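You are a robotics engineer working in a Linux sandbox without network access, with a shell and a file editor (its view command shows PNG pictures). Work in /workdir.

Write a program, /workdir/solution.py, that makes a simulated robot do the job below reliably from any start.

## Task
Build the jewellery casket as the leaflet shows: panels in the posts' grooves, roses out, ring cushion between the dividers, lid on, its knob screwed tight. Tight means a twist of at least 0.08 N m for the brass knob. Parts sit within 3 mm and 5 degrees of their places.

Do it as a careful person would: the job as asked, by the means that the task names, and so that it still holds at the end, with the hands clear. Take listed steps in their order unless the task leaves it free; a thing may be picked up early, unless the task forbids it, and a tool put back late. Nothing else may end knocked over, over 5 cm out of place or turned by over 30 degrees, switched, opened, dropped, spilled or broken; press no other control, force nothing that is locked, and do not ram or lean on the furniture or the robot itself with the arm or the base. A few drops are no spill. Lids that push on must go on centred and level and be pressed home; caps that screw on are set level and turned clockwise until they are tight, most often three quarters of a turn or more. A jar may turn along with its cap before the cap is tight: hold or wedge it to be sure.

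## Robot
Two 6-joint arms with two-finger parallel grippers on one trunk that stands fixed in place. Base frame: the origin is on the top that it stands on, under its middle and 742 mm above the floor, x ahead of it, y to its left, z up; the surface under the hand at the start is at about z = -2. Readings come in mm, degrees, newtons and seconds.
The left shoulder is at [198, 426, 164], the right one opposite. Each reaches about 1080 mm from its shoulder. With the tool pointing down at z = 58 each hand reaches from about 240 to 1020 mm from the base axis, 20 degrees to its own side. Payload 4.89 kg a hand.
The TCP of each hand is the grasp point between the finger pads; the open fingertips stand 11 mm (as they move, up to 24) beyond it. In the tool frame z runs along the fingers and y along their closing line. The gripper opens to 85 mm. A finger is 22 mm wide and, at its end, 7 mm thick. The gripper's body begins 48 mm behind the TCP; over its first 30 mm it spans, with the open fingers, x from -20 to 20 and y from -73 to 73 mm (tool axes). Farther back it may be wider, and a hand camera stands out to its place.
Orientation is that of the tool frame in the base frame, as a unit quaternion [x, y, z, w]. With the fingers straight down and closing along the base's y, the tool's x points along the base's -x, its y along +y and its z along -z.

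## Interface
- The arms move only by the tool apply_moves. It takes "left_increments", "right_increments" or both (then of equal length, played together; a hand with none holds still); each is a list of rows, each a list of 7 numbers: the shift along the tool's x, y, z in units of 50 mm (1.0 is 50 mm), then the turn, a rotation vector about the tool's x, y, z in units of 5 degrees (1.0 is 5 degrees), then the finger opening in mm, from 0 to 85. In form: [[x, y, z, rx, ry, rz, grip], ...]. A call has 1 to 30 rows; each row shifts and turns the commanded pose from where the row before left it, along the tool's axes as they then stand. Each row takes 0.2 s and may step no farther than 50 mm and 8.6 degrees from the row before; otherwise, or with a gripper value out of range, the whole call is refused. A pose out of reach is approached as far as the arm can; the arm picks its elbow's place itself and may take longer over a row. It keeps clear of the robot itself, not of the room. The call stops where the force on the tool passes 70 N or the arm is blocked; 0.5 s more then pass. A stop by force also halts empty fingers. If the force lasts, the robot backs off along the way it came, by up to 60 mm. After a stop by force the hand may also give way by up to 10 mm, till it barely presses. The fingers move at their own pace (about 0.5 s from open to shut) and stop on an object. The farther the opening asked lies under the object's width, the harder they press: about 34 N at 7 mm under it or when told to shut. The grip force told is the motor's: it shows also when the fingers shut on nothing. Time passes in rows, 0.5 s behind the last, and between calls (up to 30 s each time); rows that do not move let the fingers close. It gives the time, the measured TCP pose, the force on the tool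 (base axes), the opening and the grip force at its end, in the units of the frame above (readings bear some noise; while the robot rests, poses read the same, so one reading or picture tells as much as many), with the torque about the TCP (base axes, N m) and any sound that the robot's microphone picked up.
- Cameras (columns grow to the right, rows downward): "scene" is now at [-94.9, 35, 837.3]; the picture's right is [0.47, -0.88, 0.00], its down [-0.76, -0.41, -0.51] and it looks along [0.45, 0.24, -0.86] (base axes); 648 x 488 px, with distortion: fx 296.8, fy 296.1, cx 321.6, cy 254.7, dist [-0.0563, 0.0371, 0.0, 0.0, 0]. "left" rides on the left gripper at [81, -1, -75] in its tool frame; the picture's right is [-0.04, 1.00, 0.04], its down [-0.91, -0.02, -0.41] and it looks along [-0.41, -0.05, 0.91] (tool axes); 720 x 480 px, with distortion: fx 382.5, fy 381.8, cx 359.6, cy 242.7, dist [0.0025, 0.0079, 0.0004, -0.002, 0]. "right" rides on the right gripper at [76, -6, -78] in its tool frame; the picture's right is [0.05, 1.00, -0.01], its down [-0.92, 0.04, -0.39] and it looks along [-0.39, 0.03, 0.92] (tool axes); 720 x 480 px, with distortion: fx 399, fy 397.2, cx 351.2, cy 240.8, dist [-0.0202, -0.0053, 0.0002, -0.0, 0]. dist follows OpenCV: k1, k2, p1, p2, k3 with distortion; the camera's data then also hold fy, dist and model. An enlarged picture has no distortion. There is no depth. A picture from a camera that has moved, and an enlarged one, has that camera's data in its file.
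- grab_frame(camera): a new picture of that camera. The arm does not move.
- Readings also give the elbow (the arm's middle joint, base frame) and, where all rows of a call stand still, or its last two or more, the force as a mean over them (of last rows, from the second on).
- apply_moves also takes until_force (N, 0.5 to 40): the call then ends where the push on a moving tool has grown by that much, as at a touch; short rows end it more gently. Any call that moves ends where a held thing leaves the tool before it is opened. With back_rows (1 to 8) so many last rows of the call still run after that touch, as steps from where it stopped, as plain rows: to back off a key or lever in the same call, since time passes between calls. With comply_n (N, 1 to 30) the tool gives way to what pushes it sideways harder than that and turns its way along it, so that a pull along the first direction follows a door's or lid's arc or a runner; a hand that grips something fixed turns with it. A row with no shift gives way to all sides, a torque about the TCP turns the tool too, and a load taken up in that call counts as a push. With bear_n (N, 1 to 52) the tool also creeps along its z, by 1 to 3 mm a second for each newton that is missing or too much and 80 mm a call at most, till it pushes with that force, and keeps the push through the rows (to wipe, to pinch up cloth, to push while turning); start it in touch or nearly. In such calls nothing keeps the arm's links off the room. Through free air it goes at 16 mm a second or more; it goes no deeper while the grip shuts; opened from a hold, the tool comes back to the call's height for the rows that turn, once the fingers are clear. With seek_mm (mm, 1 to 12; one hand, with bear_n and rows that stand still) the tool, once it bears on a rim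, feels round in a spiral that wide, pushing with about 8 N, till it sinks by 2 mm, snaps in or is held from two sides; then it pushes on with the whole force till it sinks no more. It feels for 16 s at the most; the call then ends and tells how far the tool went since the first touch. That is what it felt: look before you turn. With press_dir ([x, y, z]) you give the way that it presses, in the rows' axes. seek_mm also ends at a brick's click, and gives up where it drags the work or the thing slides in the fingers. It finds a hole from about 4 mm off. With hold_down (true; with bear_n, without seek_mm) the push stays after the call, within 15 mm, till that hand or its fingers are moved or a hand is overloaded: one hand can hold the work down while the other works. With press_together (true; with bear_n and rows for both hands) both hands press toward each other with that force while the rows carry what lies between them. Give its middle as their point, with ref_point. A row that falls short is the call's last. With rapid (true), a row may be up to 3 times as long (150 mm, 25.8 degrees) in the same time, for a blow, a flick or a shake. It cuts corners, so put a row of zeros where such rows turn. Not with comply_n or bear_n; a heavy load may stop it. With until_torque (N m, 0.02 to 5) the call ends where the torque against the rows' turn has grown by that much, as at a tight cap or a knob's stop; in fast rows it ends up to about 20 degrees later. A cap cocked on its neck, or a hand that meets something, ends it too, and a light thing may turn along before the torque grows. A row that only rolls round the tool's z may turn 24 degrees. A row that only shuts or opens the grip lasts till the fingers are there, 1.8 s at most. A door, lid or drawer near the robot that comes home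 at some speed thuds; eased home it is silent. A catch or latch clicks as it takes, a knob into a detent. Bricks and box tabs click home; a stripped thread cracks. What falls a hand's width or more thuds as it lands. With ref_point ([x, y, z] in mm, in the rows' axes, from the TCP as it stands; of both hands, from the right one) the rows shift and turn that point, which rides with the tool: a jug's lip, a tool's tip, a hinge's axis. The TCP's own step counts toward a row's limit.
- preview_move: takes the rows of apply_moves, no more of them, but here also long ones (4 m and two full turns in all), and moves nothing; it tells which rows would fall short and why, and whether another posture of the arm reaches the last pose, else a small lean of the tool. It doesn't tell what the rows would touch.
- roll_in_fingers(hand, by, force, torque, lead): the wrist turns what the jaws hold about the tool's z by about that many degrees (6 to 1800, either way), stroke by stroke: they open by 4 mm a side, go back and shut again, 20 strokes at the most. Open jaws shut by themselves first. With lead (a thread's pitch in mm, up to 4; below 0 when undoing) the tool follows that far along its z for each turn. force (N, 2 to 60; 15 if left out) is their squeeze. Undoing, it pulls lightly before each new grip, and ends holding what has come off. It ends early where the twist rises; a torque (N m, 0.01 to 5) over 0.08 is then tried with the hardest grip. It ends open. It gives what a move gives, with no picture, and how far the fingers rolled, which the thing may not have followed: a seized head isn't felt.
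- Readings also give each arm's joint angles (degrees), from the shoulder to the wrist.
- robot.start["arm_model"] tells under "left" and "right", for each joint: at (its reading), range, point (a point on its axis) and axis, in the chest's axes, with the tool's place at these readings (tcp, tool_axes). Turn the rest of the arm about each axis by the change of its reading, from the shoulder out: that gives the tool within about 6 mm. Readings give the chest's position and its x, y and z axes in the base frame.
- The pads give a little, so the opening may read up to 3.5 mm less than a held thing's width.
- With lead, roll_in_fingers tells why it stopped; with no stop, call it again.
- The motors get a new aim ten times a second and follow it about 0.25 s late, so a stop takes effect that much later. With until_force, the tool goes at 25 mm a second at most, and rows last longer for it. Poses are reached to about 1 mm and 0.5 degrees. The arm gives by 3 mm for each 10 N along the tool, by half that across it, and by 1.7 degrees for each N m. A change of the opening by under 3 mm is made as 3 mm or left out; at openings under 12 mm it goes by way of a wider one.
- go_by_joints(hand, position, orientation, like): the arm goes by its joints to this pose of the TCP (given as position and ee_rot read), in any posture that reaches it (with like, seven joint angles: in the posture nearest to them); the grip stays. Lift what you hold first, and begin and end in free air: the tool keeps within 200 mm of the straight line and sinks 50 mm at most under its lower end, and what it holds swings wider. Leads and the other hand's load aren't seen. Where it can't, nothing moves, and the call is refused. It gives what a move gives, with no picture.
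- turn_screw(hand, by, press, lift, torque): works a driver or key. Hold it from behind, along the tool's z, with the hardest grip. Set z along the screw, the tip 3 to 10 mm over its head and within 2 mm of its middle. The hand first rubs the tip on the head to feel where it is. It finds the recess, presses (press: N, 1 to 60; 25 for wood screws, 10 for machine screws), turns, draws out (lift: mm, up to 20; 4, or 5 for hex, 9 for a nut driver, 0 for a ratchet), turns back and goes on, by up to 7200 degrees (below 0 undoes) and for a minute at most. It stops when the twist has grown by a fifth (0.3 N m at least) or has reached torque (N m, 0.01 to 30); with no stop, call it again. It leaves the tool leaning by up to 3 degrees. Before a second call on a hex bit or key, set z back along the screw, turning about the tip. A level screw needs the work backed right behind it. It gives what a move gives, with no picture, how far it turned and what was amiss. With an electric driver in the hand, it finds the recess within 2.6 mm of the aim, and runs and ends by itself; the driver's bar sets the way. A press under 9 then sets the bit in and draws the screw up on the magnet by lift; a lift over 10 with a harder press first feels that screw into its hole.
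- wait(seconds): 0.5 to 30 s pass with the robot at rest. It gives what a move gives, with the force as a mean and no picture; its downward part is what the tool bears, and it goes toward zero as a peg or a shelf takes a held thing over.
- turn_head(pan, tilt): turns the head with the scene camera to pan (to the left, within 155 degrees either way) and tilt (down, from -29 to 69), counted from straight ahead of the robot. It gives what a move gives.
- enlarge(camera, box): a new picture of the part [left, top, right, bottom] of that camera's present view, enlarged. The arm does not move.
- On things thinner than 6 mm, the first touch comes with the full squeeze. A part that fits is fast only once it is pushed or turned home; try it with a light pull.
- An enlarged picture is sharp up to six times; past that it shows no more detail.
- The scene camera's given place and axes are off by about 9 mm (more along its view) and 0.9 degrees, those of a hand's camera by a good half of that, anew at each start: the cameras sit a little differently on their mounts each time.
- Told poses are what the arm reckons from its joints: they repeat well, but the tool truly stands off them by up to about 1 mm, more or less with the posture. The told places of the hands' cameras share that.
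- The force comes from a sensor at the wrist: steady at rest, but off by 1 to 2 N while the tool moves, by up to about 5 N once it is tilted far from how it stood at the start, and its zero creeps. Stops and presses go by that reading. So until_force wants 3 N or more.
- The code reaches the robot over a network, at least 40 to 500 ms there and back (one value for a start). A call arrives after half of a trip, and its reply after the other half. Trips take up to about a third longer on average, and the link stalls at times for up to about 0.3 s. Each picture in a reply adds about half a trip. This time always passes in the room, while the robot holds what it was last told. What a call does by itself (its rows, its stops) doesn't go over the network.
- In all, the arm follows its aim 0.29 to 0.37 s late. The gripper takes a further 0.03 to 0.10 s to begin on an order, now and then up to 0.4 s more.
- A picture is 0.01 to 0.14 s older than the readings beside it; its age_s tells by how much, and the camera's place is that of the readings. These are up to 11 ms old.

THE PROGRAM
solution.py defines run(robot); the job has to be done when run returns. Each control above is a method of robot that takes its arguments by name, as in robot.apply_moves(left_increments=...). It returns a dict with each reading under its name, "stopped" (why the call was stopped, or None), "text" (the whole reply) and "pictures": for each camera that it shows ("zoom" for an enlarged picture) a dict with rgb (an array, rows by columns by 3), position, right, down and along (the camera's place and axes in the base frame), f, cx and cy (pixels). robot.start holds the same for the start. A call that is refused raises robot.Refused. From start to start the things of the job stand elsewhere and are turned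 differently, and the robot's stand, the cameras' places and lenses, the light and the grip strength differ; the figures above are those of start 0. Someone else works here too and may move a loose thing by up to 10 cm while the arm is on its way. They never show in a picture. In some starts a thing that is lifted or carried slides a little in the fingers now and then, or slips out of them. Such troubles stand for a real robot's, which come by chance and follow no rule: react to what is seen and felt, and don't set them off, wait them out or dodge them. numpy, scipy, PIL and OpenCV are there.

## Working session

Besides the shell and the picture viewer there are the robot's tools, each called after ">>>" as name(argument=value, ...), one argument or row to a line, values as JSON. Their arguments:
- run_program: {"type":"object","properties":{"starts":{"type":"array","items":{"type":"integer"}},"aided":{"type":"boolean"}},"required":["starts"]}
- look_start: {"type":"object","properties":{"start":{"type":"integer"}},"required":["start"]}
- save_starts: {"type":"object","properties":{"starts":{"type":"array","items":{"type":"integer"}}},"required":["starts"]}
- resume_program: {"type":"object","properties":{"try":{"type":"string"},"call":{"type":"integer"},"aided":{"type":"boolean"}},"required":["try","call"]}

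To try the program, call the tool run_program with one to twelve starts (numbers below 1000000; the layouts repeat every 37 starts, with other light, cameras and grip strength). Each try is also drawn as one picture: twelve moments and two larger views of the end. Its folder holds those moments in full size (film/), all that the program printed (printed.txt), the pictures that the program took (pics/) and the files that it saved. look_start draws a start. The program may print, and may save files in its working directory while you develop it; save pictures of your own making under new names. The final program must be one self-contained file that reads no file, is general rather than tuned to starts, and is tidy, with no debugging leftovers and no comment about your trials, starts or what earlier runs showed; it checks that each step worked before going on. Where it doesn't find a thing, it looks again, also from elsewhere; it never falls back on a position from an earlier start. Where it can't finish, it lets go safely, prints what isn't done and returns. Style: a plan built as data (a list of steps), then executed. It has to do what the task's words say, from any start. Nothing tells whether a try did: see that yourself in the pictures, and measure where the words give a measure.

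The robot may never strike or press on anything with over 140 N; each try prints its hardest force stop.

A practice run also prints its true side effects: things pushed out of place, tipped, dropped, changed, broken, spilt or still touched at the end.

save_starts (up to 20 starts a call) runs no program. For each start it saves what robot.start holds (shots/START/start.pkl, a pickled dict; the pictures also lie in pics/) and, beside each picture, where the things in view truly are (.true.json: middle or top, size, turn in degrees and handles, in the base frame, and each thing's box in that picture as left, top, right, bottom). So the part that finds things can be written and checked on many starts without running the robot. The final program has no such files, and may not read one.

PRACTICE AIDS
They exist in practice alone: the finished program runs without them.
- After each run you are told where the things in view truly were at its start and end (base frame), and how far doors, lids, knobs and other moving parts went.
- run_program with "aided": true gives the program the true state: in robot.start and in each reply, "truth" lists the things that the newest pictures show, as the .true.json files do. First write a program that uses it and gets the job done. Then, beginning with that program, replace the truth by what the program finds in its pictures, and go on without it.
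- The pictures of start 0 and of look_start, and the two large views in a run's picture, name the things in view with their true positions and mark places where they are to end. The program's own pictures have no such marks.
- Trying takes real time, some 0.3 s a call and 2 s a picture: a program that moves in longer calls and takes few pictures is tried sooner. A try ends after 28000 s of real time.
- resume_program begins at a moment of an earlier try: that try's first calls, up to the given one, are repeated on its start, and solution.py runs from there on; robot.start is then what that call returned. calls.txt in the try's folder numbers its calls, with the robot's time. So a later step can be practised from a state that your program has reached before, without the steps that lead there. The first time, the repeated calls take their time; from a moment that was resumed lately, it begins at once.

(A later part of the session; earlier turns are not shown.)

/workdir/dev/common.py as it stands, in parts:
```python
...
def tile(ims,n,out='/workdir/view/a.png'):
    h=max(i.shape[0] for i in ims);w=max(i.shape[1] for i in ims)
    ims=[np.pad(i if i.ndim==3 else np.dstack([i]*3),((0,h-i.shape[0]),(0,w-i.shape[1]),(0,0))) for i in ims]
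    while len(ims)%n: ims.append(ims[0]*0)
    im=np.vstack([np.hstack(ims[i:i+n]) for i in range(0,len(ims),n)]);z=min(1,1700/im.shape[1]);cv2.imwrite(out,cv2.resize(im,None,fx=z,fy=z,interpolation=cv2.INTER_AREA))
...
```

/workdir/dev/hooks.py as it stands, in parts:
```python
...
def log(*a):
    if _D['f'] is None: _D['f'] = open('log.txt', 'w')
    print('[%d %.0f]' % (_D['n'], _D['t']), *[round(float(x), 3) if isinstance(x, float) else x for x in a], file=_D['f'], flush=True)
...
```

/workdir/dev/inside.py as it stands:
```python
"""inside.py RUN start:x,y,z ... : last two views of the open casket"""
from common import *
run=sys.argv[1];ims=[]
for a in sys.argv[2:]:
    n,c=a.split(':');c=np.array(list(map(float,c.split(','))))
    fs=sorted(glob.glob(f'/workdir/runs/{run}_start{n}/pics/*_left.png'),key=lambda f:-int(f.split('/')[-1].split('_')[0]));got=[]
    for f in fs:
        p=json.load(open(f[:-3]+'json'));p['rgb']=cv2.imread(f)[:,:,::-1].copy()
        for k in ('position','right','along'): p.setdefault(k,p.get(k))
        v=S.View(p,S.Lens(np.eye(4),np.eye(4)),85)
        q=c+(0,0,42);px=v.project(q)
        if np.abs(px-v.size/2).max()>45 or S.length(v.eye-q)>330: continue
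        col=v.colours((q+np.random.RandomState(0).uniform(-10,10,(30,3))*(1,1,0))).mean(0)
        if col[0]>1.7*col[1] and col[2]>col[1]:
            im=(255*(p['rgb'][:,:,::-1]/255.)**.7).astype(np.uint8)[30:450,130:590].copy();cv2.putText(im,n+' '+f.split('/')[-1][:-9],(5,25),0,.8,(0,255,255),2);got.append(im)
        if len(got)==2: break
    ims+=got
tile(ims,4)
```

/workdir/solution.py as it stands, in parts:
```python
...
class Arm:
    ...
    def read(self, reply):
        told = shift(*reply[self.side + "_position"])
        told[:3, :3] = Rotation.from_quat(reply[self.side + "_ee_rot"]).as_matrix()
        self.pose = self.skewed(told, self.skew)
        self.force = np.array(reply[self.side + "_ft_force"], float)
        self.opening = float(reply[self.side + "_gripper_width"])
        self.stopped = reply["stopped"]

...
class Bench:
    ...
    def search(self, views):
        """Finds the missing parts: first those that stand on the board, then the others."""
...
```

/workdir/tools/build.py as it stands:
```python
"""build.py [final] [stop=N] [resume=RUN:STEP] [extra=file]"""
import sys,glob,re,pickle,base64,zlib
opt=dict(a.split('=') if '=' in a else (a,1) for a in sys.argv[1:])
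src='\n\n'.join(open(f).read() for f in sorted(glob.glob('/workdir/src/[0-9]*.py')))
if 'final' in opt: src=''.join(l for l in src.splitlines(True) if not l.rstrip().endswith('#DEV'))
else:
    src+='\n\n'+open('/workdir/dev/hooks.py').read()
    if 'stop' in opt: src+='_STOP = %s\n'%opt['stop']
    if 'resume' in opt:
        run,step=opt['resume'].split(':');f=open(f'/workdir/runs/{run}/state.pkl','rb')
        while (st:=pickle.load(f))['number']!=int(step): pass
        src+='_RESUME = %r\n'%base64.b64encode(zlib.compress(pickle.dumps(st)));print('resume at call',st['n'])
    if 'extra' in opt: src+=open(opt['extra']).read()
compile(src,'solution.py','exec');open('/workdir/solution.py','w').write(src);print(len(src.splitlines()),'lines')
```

```bash
cd /workdir && sed -n 1230,1300p runs/049_start277/calls.txt | awk '{printf "%s %s %s | ", $1,$2,$4; if (NR%5==0) print ""}'; ls runs/049_start277/pics | grep png | sort -n | awk -F_ '$1>1180 && $1<1420' | tr '\n' ' '; cat runs/049_start277/pics/$(ls runs/049_start277/pics | grep json | sort -n | tail -1); cat dev/common.py; grep -n "class Mouth" -A50 src/60_bench.py; grep -n "^JOINTS" -B14 -A12 src/*.py
```

```text
1230 1909.2 apply_moves | 1231 1912.6 apply_moves | 1232 1913.9 apply_moves | 1233 1915.5 apply_moves | 1234 1917.2 apply_moves | 
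1235 1918.9 apply_moves | 1236 1920.5 apply_moves | 1237 1922.2 apply_moves | 1238 1925.5 apply_moves | 1239 1926.8 apply_moves | 
1240 1928.5 apply_moves | 1241 1930.1 apply_moves | 1242 1933.7 apply_moves | 1243 1935.0 apply_moves | 1244 1936.7 apply_moves | 
1245 1940.2 apply_moves | 1246 1941.5 apply_moves | 1247 1943.2 apply_moves | 1248 1946.4 apply_moves | 1249 1947.7 apply_moves | 
1250 1949.3 apply_moves | 1251 1951.0 apply_moves | 1252 1954.5 apply_moves | 1253 1955.8 apply_moves | 1254 1957.5 apply_moves | 
1255 1959.1 apply_moves | 1256 1960.8 apply_moves | 1257 1964.1 apply_moves | 1258 1965.4 apply_moves | 1259 1967.0 apply_moves | 
1260 1968.7 apply_moves | 1261 1970.4 apply_moves | 1262 1972.0 apply_moves | 1263 1975.3 apply_moves | 1264 1976.5 apply_moves | 
1265 1978.0 apply_moves | 1266 1981.5 apply_moves | 1267 1983.7 preview_move | 1268 1984.0 preview_move | 1269 1984.3 preview_move | 
1270 1989.0 apply_moves | 1271 1990.2 apply_moves | 1272 1992.3 apply_moves | 1273 1994.7 apply_moves | 1274 1995.0 preview_move | 
1275 1996.7 apply_moves | 1276 1997.1 preview_move | 1277 2001.4 apply_moves | 1278 2001.6 grab_frame | 1279 2002.1 preview_move | 
1280 2004.3 apply_moves | 1281 2004.7 grab_frame | 1282 2005.1 preview_move | 1283 2007.3 apply_moves | 1284 2007.6 grab_frame | 
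1285 2008.1 preview_move | 1286 2010.5 apply_moves | 1287 2010.8 grab_frame | 1288 2011.2 preview_move | 1289 2013.5 apply_moves | 
1290 2013.8 grab_frame | 1291 2014.3 preview_move | 1292 2016.5 apply_moves | 1293 2016.8 grab_frame | 1294 2017.3 preview_move | 
1295 2020.0 apply_moves | 1296 2020.2 grab_frame | 1297 2020.7 preview_move | 1298 2023.0 apply_moves | 1299 2023.2 grab_frame | 
1300 2023.7 preview_move | 1182_left.png 1183_zoom.png 1192_left.png 1195_left.png 1198_left.png 1199_zoom.png 1202_left.png 1203_zoom.png 1211_left.png 1220_left.png 1221_zoom.png 1224_left.png 1225_zoom.png 1236_left.png 1239_left.png 1242_left.png 1243_zoom.png 1247_left.png 1248_zoom.png 1260_left.png 1261_zoom.png 1345_left.png 1348_left.png 1351_left.png 1355_left.png 1358_left.png 1361_left.png 1364_left.png 1367_left.png 1370_left.png 1373_left.png 1376_left.png 1379_left.png 1382_left.png 1385_left.png 1388_left.png 1393_left.png 1396_left.png 1399_left.png 1402_left.png 1405_left.png 1408_left.png 1411_left.png 1414_left.png 1417_left.png {"position": [664.5, 360.1, 283.6], "right": [0.6665, 0.7447, 0.0316], "down": [0.745, -0.667, 0.0082], "along": [0.0271, 0.0181, -0.9995], "f": 331.1, "cx": 358.1, "cy": 230.9, "fy": 329.7, "dist": [-0.0061, 0.017, -0.0013, 0.0006, 0], "model": "radial", "age_s": 0.13}import sys,glob,pickle,types,json,time
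sys.path.insert(0,'/workdir/dev')
import numpy as np,cv2
np.set_printoptions(suppress=True,precision=2,linewidth=170)
S=types.ModuleType('sol');sys.modules['sol']=S
for f in sorted(glob.glob('/workdir/src/[0-9]*.py')): exec(compile(open(f).read(),f,'exec'),S.__dict__)
def draw(view,parts,others=(),crop=None,zoom=1,fing=False,gamma=.8):
    im=(255*(view.rgb[:,:,::-1]/255.)**gamma).astype(np.uint8)
    o=np.zeros(2)
    if crop is not None:
        px=view.project(np.vstack([p.hull().corners() for p in parts]));c=(px.min(0)+px.max(0))/2;h=max((px.max(0)-px.min(0)).max()/2*1.25,20)
        zoom=crop/(2*h);o=c-h;im=cv2.warpAffine(im,np.array([[zoom,0,-o[0]*zoom],[0,zoom,-o[1]*zoom]]),(crop,crop),flags=cv2.INTER_CUBIC)
    else: im=cv2.warpAffine(im,np.array([[zoom,0,0],[0,zoom,0.]]),(int(720*zoom),int(480*zoom)),flags=cv2.INTER_CUBIC)
    for p in parts:
        oth=list(others)+[b for q in parts if q is not p for b in q.boxes()]
        pts=S.outline(p,view,oth)[0]
        for q in (view.project(pts)-o)*zoom: cv2.circle(im,tuple(np.round(q*16).astype(int).tolist()),8,(0,255,0),-1,cv2.LINE_AA,4)
    if fing:
        for b in view.fingers(): cv2.polylines(im,[cv2.convexHull(np.round((view.project(b.corners())-o)*zoom).astype(np.int32))],True,(0,255,255),1)
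    return im
def tile(ims,n,out='/workdir/view/a.png'):
    h=max(i.shape[0] for i in ims);w=max(i.shape[1] for i in ims)
    ims=[np.pad(i if i.ndim==3 else np.dstack([i]*3),((0,h-i.shape[0]),(0,w-i.shape[1]),(0,0))) for i in ims]
    while len(ims)%n: ims.append(ims[0]*0)
    im=np.vstack([np.hstack(ims[i:i+n]) for i in range(0,len(ims),n)]);z=min(1,1700/im.shape[1]);cv2.imwrite(out,cv2.resize(im,None,fx=z,fy=z,interpolation=cv2.INTER_AREA))
NAMES={'corner post':'post','long rose panel':'long panel','short rose panel':'short panel','divider':'divider','ring cushion':'cushion','casket lid':'lid','brass knob':'knob','casket plinth':'plinth'}
def loadall(path):
    out=[];f=open(path,'rb')
    while True:
        try: out.append(pickle.load(f))
        except EOFError: return out
class Run:
    def __init__(s,name):
        s.dir='/workdir/runs/'+name;s.rec={r[0]:r for r in loadall(s.dir+'/rec.pkl')}
        s.files=dict(zip([n for n,r in s.rec.items() if r[1] in('grab_frame','enlarge') and isinstance(r[3],dict)][::-1],sorted(glob.glob(s.dir+'/pics/*.png'),key=lambda f:-int(f.split('/')[-1].split('_')[0]))))
        try: s.fits=loadall(s.dir+'/fits.pkl')
        except FileNotFoundError: s.fits=[]
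    def picture(s,n,cam):
        p=dict(s.rec[n][3]['pictures'][cam]);p['rgb']=cv2.imread(s.files[n])[:,:,::-1].copy();return p
    def case(s,f):
        lens=S.Lens(f['mount'],f['corr'])
        return (S.Part(f['kind'],S.shape_of(f['kind'],f['scale']),f['pose']),[S.View(s.picture(*i),lens,o) for i,o in f['views']],[S.Box(b[:16].reshape(4,4).astype(float),b[16:].astype(float)) for b in f['others']])
S.log=print;S.P=lambda T:'(%.1f %.1f %.1f yaw %.1f tilt %.1f)' % (*T[:3, 3], S.heading(T[:3, 0]), S.angle_between(T[:3, 2], S.Z))
def states(R): return loadall(R.dir+'/state.pkl')
def bench_of(st):
    B=S.Bench(st['board'],st['scale']);B.plinth.pose=st['plinth'];B.loose=[B.part(k,p) for k,p in st['loose']]
    for seat,p in zip(B.seats,st['seats']): seat.part=None if p is None else B.part(seat.kind,p)
    return B
def survey_of(name,which=-1):
    """bench and views of a survey"""
    R=Run(name);sts=states(R);sv=[s for s in sts if s.get('views')]
    if sv: st=sv[which];ids=st['views']
    else:
        ends=[int(l[1:].split()[0]) for l in open(R.dir+'/log.txt') if '] survey [' in l];n=ends[which]
        st=next(s for s in sts if s['n']>=n);ids=[((k,'left'),0.) for k in sorted(R.files) if k<=n][-15:]
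    lens=S.Lens(*st['arm'][:2])
    return R,bench_of(st),[S.View(R.picture(*i),lens,o) for i,o in ids]
138:class Mouth:
139-    """How far an opening may lie from where it was seen, as the pecks at it have shown:
140-    along the part, and across it at each of its one or two feet."""
141-    GRID = np.linspace(-3, 3, 61)
142-
143-    def __init__(self, play, feet):
144-        self.plays = [play[0]] + feet * [play[1]]
145-        self.offsets = np.meshgrid(*[self.GRID] * (1 + feet), indexing="ij", sparse=True)
146-        along, first, last = (self.offsets[axis] for axis in (0, 1, feet))
147-        self.belief = (0.6 + along ** 2 + (first + last) ** 2 / 4 + (first - last) ** 2) ** -(2 + feet / 2)
148-
149-    def admits(self, axis, miss):
150-        return ramp(self.plays[axis] - np.abs(miss), -0.15, 0.15)
151-
152-    def learn(self, foot, x, y, entered):
153-        beyond = x - self.offsets[0]
154-        if len(self.offsets) > 2:    # each end of a panel is stopped only by its own post
155-            beyond = np.maximum(beyond if foot == 1 else -beyond, 0)
156-        chance = 0.01 + 0.9 * self.admits(0, beyond) * self.admits(foot, self.offsets[foot] - y)
157-        self.belief *= chance if entered else 1 - chance
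158-
159-    def best(self):
160-        """The offsets with the best odds: along the part, across its first foot and across its last."""
161-        odds = self.belief
162-        for axis in range(odds.ndim):
163-            odds = ndimage.convolve1d(odds, self.admits(axis, self.GRID), axis, mode="constant")
164-        return self.GRID[np.take(np.unravel_index(odds.argmax(), odds.shape), (0, 1, -1))]
165-
166-
167-@dataclass
168-class Move:
169-    """Takes a part to the goal pose: its seat, or with no seat a free spot where it stands upright."""
170-    part: Part
171-    grasp: Grasp
172-    goal: np.ndarray
173-    seat: Seat
174-    cost: float
175-
176-    def __lt__(self, other):
177-        return self.cost < other.cost
178-
179-
180-class Bench:
181-    """What is known of the work board and the things on it."""
182-
183-    def __init__(self, board, scale):
184-        self.board, self.scale, self.front = board, scale, heading(-board[:3, 1])
185-        self.shapes = {kind: shape_of(kind, scale) for kind in SIZE}
186-        self.plinth = self.part("plinth", board)
187-        self.seats = [Seat(kind, poses) for kind in HANDLING for poses in seats_of(kind, self.scale)]
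188-        self.loose, self.lost = [], []    # the parts yet to be put in; those that went missing
src/60_bench.py-36-    "cushion": Handling(36.6, (90, 270), (10,), (0,), both_ways(8, 15, 30), (14, 9)),
src/60_bench.py-37-    "lid": Handling(STUD, ALL_ROUND, (-0.8,), (0,), (0,), (12,)),
src/60_bench.py-38-    "knob": Handling(23.8, ALL_ROUND, (15,), (0,), both_ways(15, 30), (16, 9)),
src/60_bench.py-39-}
src/60_bench.py-40-FACES, FLANKS = ((90, 0, 0), (-90, 0, 0)), ((0, 90, 0), (0, -90, 0))
src/60_bench.py-41-OFF_CENTRE = both_ways(12, 24, 36)[1:]
src/60_bench.py-42-RESCUE = {    # further ways to hold a part that has fallen
src/60_bench.py-43-    "post": Handling(17.8, (0, 90, 180, 270), (24, 16, 34, 44), both_ways(4, 8, 12),
src/60_bench.py-44-                     both_ways(*range(30, 106, 15)), (14, 7)),
src/60_bench.py-45-    "long panel": Handling(49.5, (0, 180), (8, 5, 4, 3), both_ways(15, 30, 45, 60), both_ways(15, 30), (12, 7), FACES),
src/60_bench.py-46-    "short panel": Handling(49.5, (0, 180), (8, 5, 4, 3), OFF_CENTRE, both_ways(15, 30), (12, 7), FACES),
src/60_bench.py-47-    "divider": Handling(33.7, (0, 180), (8, 5, 4, 3), OFF_CENTRE, both_ways(15, 30), (12, 7), FACES),
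src/60_bench.py-48-    "cushion": Handling(29.5, (90, 270), (18, 12), (22, -22, 34, -34), both_ways(15, 30), (14, 9), FLANKS),
src/60_bench.py-49-}
src/60_bench.py:50:JOINTS = {
src/60_bench.py-51-    "post": Joint(("plinth", "plinth"), (0.5, 0.5), TENON_LENGTH, 35, 3.5),
src/60_bench.py-52-    "long panel": Joint(("post", "post"), (0.9, 0.5), 49.6, 72, 2.0, 5.0),
src/60_bench.py-53-    "short panel": Joint(("post", "post"), (0.8, 0.5), 49.6, 72, 2.5, 5.0),
src/60_bench.py-54-    "divider": Joint(("long panel", "plinth"), (1.2, 0.35), 6.3, 64, 2.5, 3.0),
src/60_bench.py-55-    "cushion": Joint(("divider", "long panel"), (1.2, 1.5), 27.4, 58, 3.0),
src/60_bench.py-56-    "lid": Joint(("short panel", "long panel"), (0.8, 0.8), LID_PLUG, 30, 2.5),
src/60_bench.py-57-    "knob": Joint(("lid", "lid"), (0.5, 0.5), STUD_LENGTH, 30, 3.0),
src/60_bench.py-58-}
src/60_bench.py-59-EASY, DETOUR = 9.5, 4.0    # a cost that is not worth bettering, and the cost of one more move
src/60_bench.py-60-HOVER = 4.0    # how high a part that is laid down may still be when a fingertip meets the board
src/60_bench.py-61-PAD = 11.0    # from the fingertips to the middle of what the pads hold
src/60_bench.py-62-HAND_POINTS = np.vstack([box.skin(14) for box in HAND_BOXES])
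```

```bash
cd /workdir && cat > dev/sheet.py <<'E'
"""sheet.py RUN n name ..."""
import sys,cv2,numpy as np
from common import tile
run=sys.argv[1];ims=[]
for n in sys.argv[3:]:
    im=cv2.imread(f'/workdir/runs/{run}/pics/{n}.png');im=(255*(im/255.)**.8).astype(np.uint8);cv2.putText(im,n,(5,25),0,.8,(0,255,255),2);ims.append(im)
tile(ims,int(sys.argv[2]))
E
python dev/sheet.py 049_start277 3 1221_zoom 1236_left 1239_left 1243_zoom 1247_left 1248_zoom 1260_left 1261_zoom 1348_left
```

```text
(no output)
```

View /workdir/view/a.png

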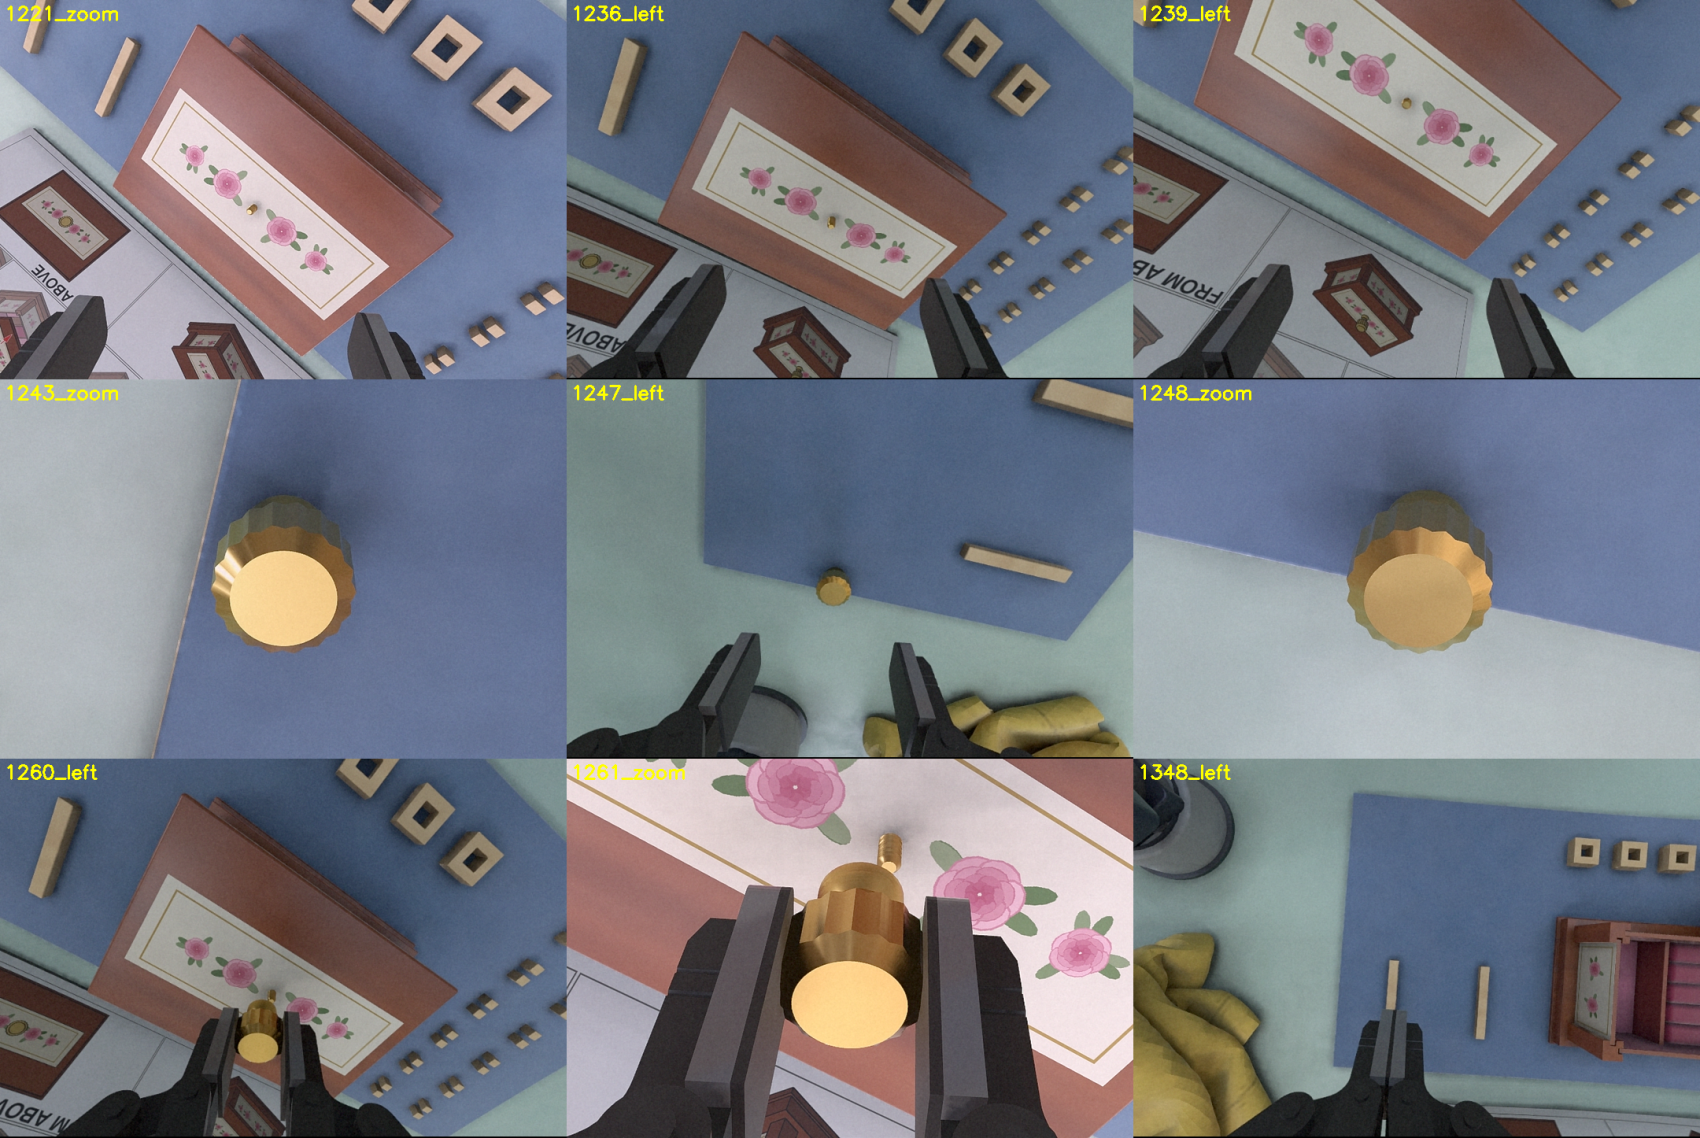

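```bash
cd /workdir && python tools/build.py && python dev/inside.py 049 268:434,239,18 269:427,232,16 270:422,264,17 271:423,225,10 272:442,269,13 273:417,285,12 && cp view/a.png view/b.png && python dev/inside.py 049 274:444,238,18 275:421,237,12 276:491,307,11 277:447,246,16 278:441,242,19 279:375,256,19
```

```text
2511 lines
```

View /workdir/view/b.png

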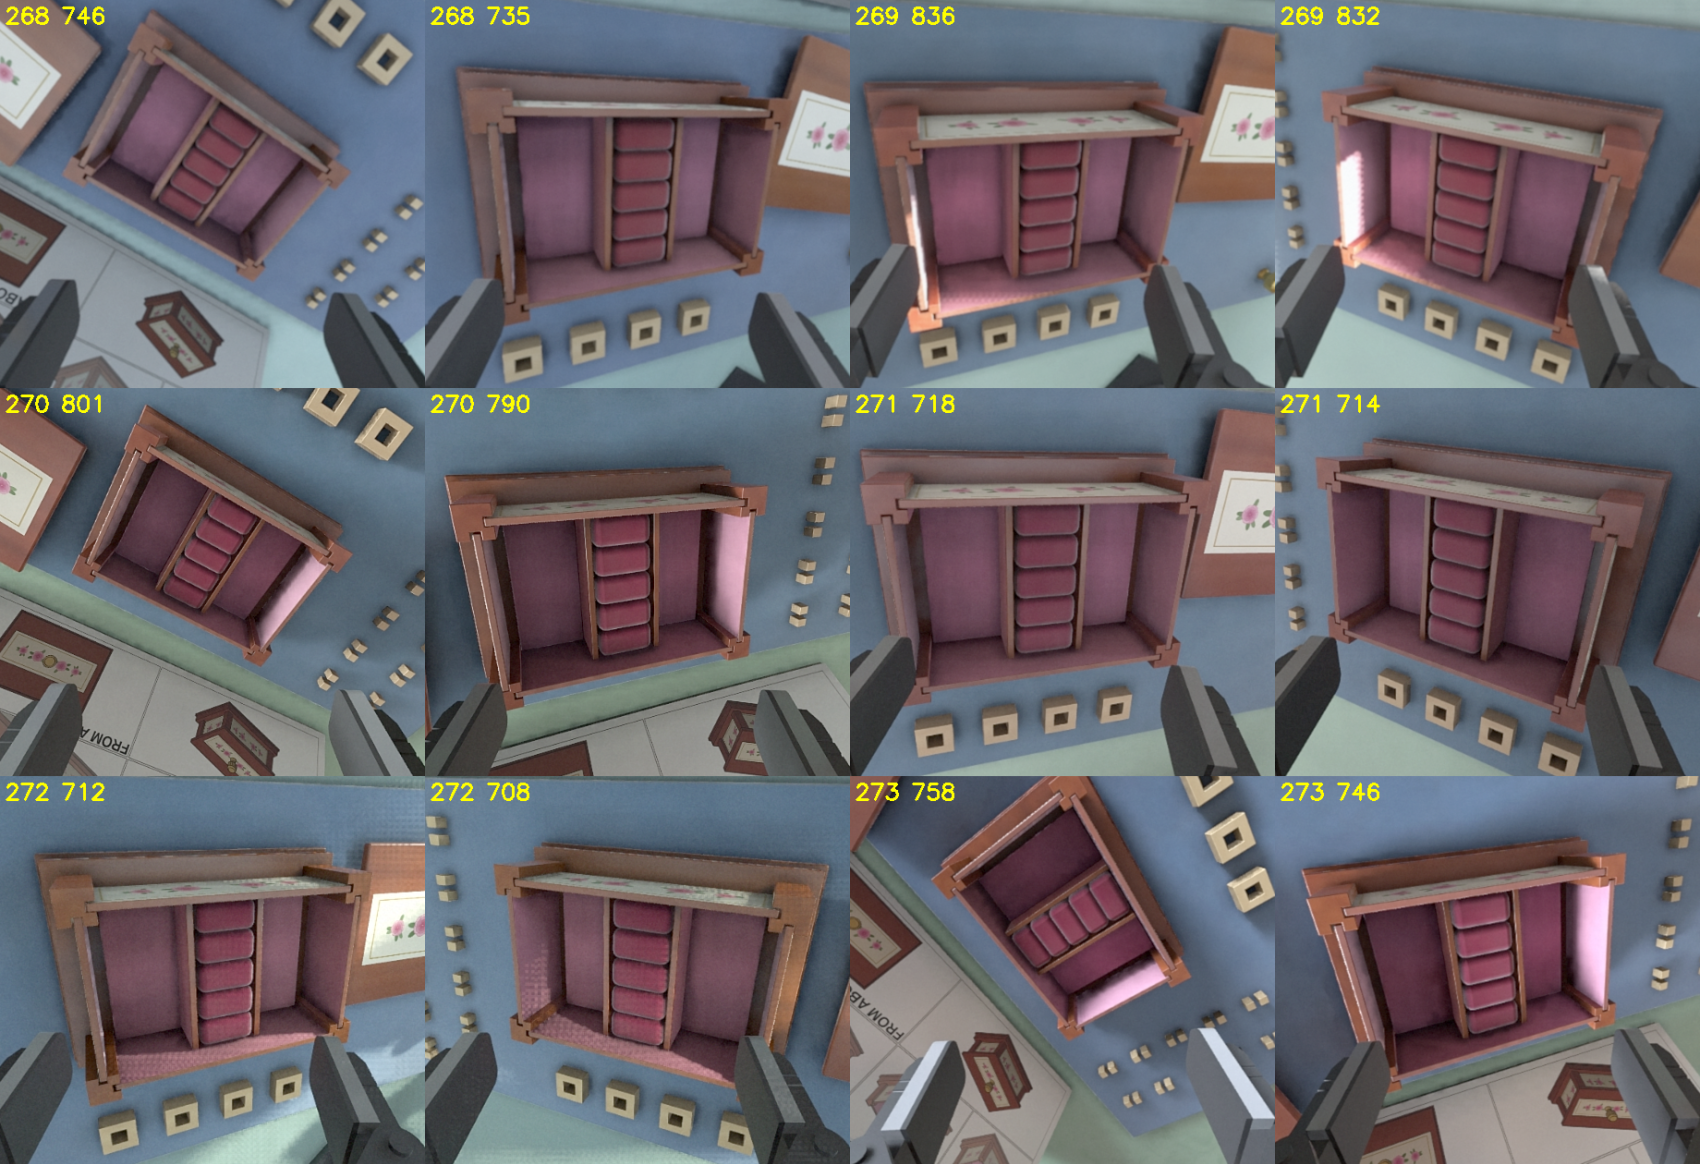

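View /workdir/view/a.png

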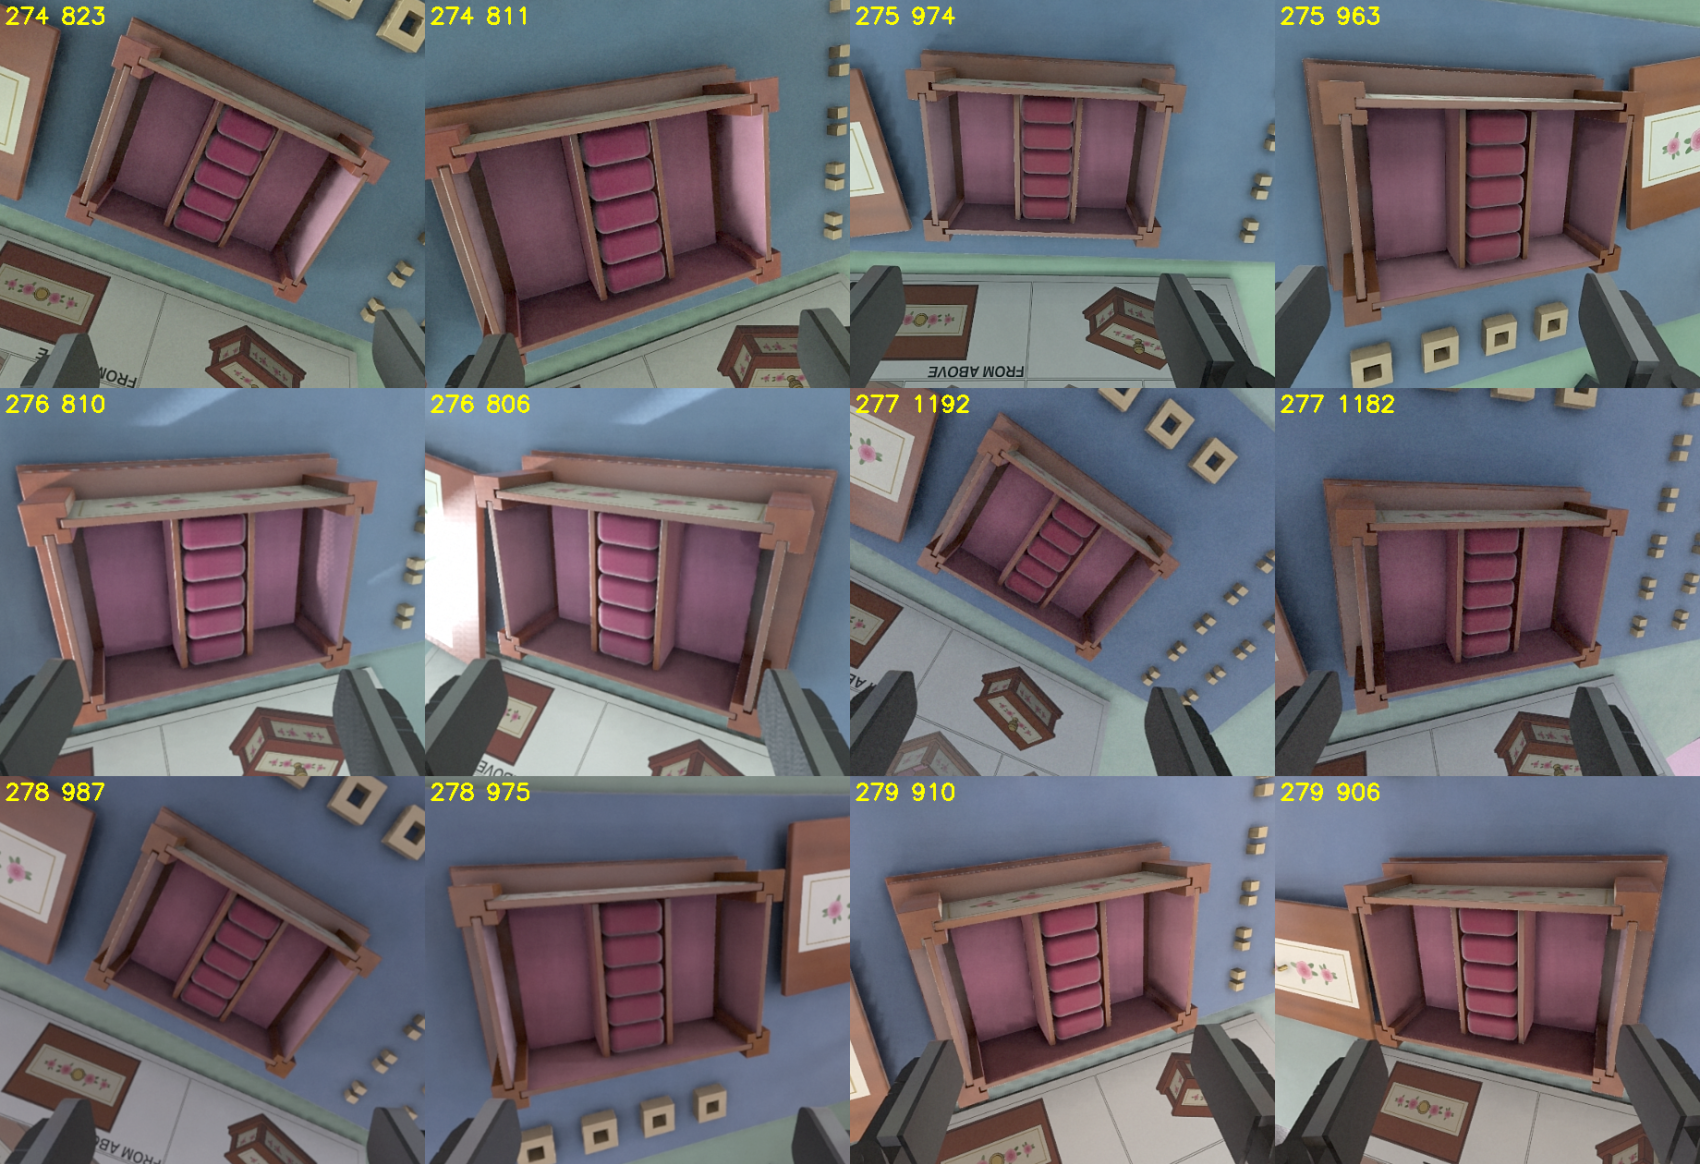

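```bash
cd /workdir && md5sum solution.py solution_049_final.py.txt && ls runs | tail -4 && python tools/build.py && grep -h -A14 "==== STEP .* knob" runs/0{37,40,46}_start*/log.txt >/dev/null; python - <<'E'
import glob,re
for f in sorted(glob.glob('/workdir/runs/0[2-4]*/log.txt')):
    L=open(f).read().splitlines();on=False;out=[]
    for l in L:
        if '==== STEP' in l: on=l.endswith('knob') and 'rescue' not in l
        if on and '] gauge' in l: out.append('g%s'%l.split()[-1])
        if on and 'PECK' in l:
            m=re.search(r'\] (True|False) \[(.*)\]',l);v=[float(x) for x in m.group(2).split()];out.append('%s(%.1f,%.1f,%.2f)'%(m.group(1)[0],*v))
    if out: print(f.split('/')[-2],' '.join(out)[:200])
E
```

```text
9652650422e5ecfd8df2bcaba367adc3  solution.py
6216e7d517a1c6ba5fb912a9bbb76bdd  solution_049_final.py.txt
049_start276
049_start277
049_start278
049_start279
2511 lines
021_start194 g0.743 F(0.1,-0.2,-2.97)
025_start196 g1.542 F(-0.0,-0.0,-3.47)
026_start197 g-0.345 F(0.6,-0.2,-3.45)
026_start198 g0.788 F(-0.2,0.3,-3.26)
026_start199 g-0.044 F(0.1,0.3,-3.65)
026_start200 g0.464 F(-0.4,-0.4,-3.64)
026_start201 g0.656 F(0.1,0.0,-2.74)
026_start202 g0.488 F(-0.1,0.1,-3.15)
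026_start203 g0.095 F(-0.1,0.4,-3.85)
026_start204 g0.007 F(0.1,-0.2,-3.66)
026_start206 g-1.57 F(-0.1,0.0,-3.54)
026_start207 g0.377 F(-0.4,-0.2,-3.75)
026_start208 g-0.78 F(0.1,-0.1,-3.42)
028_start221 g-0.01 F(-0.1,0.2,-2.55)
028_start222 g0.426 F(-0.0,-0.0,-3.45)
028_start223 g0.691 F(-0.0,0.2,-3.16)
028_start224 g0.338 F(0.1,-0.1,-3.44)
028_start225 g0.941 F(0.2,0.0,-3.55)
028_start226 g0.277 F(0.3,-0.1,-2.65)
028_start227 g1.071 F(-0.4,0.1,-3.65)
028_start229 g1.455 F(0.3,-0.0,-3.75)
028_start230 g0.614 F(-0.1,0.1,-3.05)
028_start231 g0.765 F(0.1,-0.1,-2.65)
029_start197 g0.702 F(-0.1,-0.3,-3.47)
029_start209 g-0.64 F(0.3,-0.1,-3.06)
029_start212 g0.397 F(0.5,0.1,-3.18)
030_start197 g0.105 F(-0.4,-0.2,-3.75)
030_start212 g0.355 T(0.1,0.4,-0.87) T(-0.0,0.3,-0.96) T(-0.1,-0.7,-0.37) T(-1.1,-0.0,-0.36) T(0.6,0.5,-1.47) F(0.3,-0.3,-3.47)
030_start228 g-0.582 F(-0.2,-0.0,-3.08)
030_start230 g0.489 F(-0.1,-0.0,-3.65)
031_start197 g0.525 F(-0.1,0.3,-2.55)
031_start205 g0.692 T(0.4,0.3,-0.66) T(-0.0,-0.1,-0.46) T(-0.4,0.5,-0.56) T(0.5,-0.6,-1.16) F(0.1,-0.1,-3.15)
031_start228 g0.682 F(-0.1,0.2,-3.04)
031_start230 g-0.171 F(-0.2,-0.2,-2.95)
032_start232 g-0.277 F(0.0,0.1,-3.68)
032_start233 g0.498 F(0.2,-0.4,-3.35)
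032_start234 g0.675 F(-0.3,0.2,-3.65)
032_start235 g0.812 F(-0.2,0.4,-3.85)
032_start236 g0.067 F(-0.2,-0.0,-2.66)
032_start237 g0.119 F(0.8,0.2,-3.55)
032_start238 g0.137 F(-0.3,-0.2,-2.65)
032_start239 g1.199 F(-0.2,-0.1,-3.35)
032_start240 g0.513 F(-0.1,-0.1,-3.15)
032_start241 g0.099 F(-0.1,0.4,-3.76)
032_start242 g4.09 F(-0.2,-0.1,-4.15)
032_start243 g0.042 F(-0.0,-0.0,-2.66)
037_start238 g0.422 F(-0.2,-0.3,-3.66)
037_start240 g0.953 T(-0.1,0.1,-1.14) F(0.2,-0.3,-3.54)
037_start242 g-0.487 F(-0.4,-0.2,-3.46)
037_start245 g0.467 F(0.2,0.3,-3.45)
037_start252 g0.598 F(0.2,0.3,-3.77)
040_start233 g0.446 F(-0.3,-0.1,-3.45)
040_start234 g1.485 F(-0.1,-0.1,-3.18)
040_start241 g0.241 F(-0.3,0.1,-3.45)
040_start249 g-0.742 F(0.5,-0.0,-3.47)
040_start255 g0.321 F(-0.0,-0.3,-3.25)
041_start254 g1.76 F(0.5,-0.3,-3.62)
043_start237 g-0.29 F(0.2,0.2,-3.84)
046_start261 g0.534 F(0.1,-0.1,-3.55)
```

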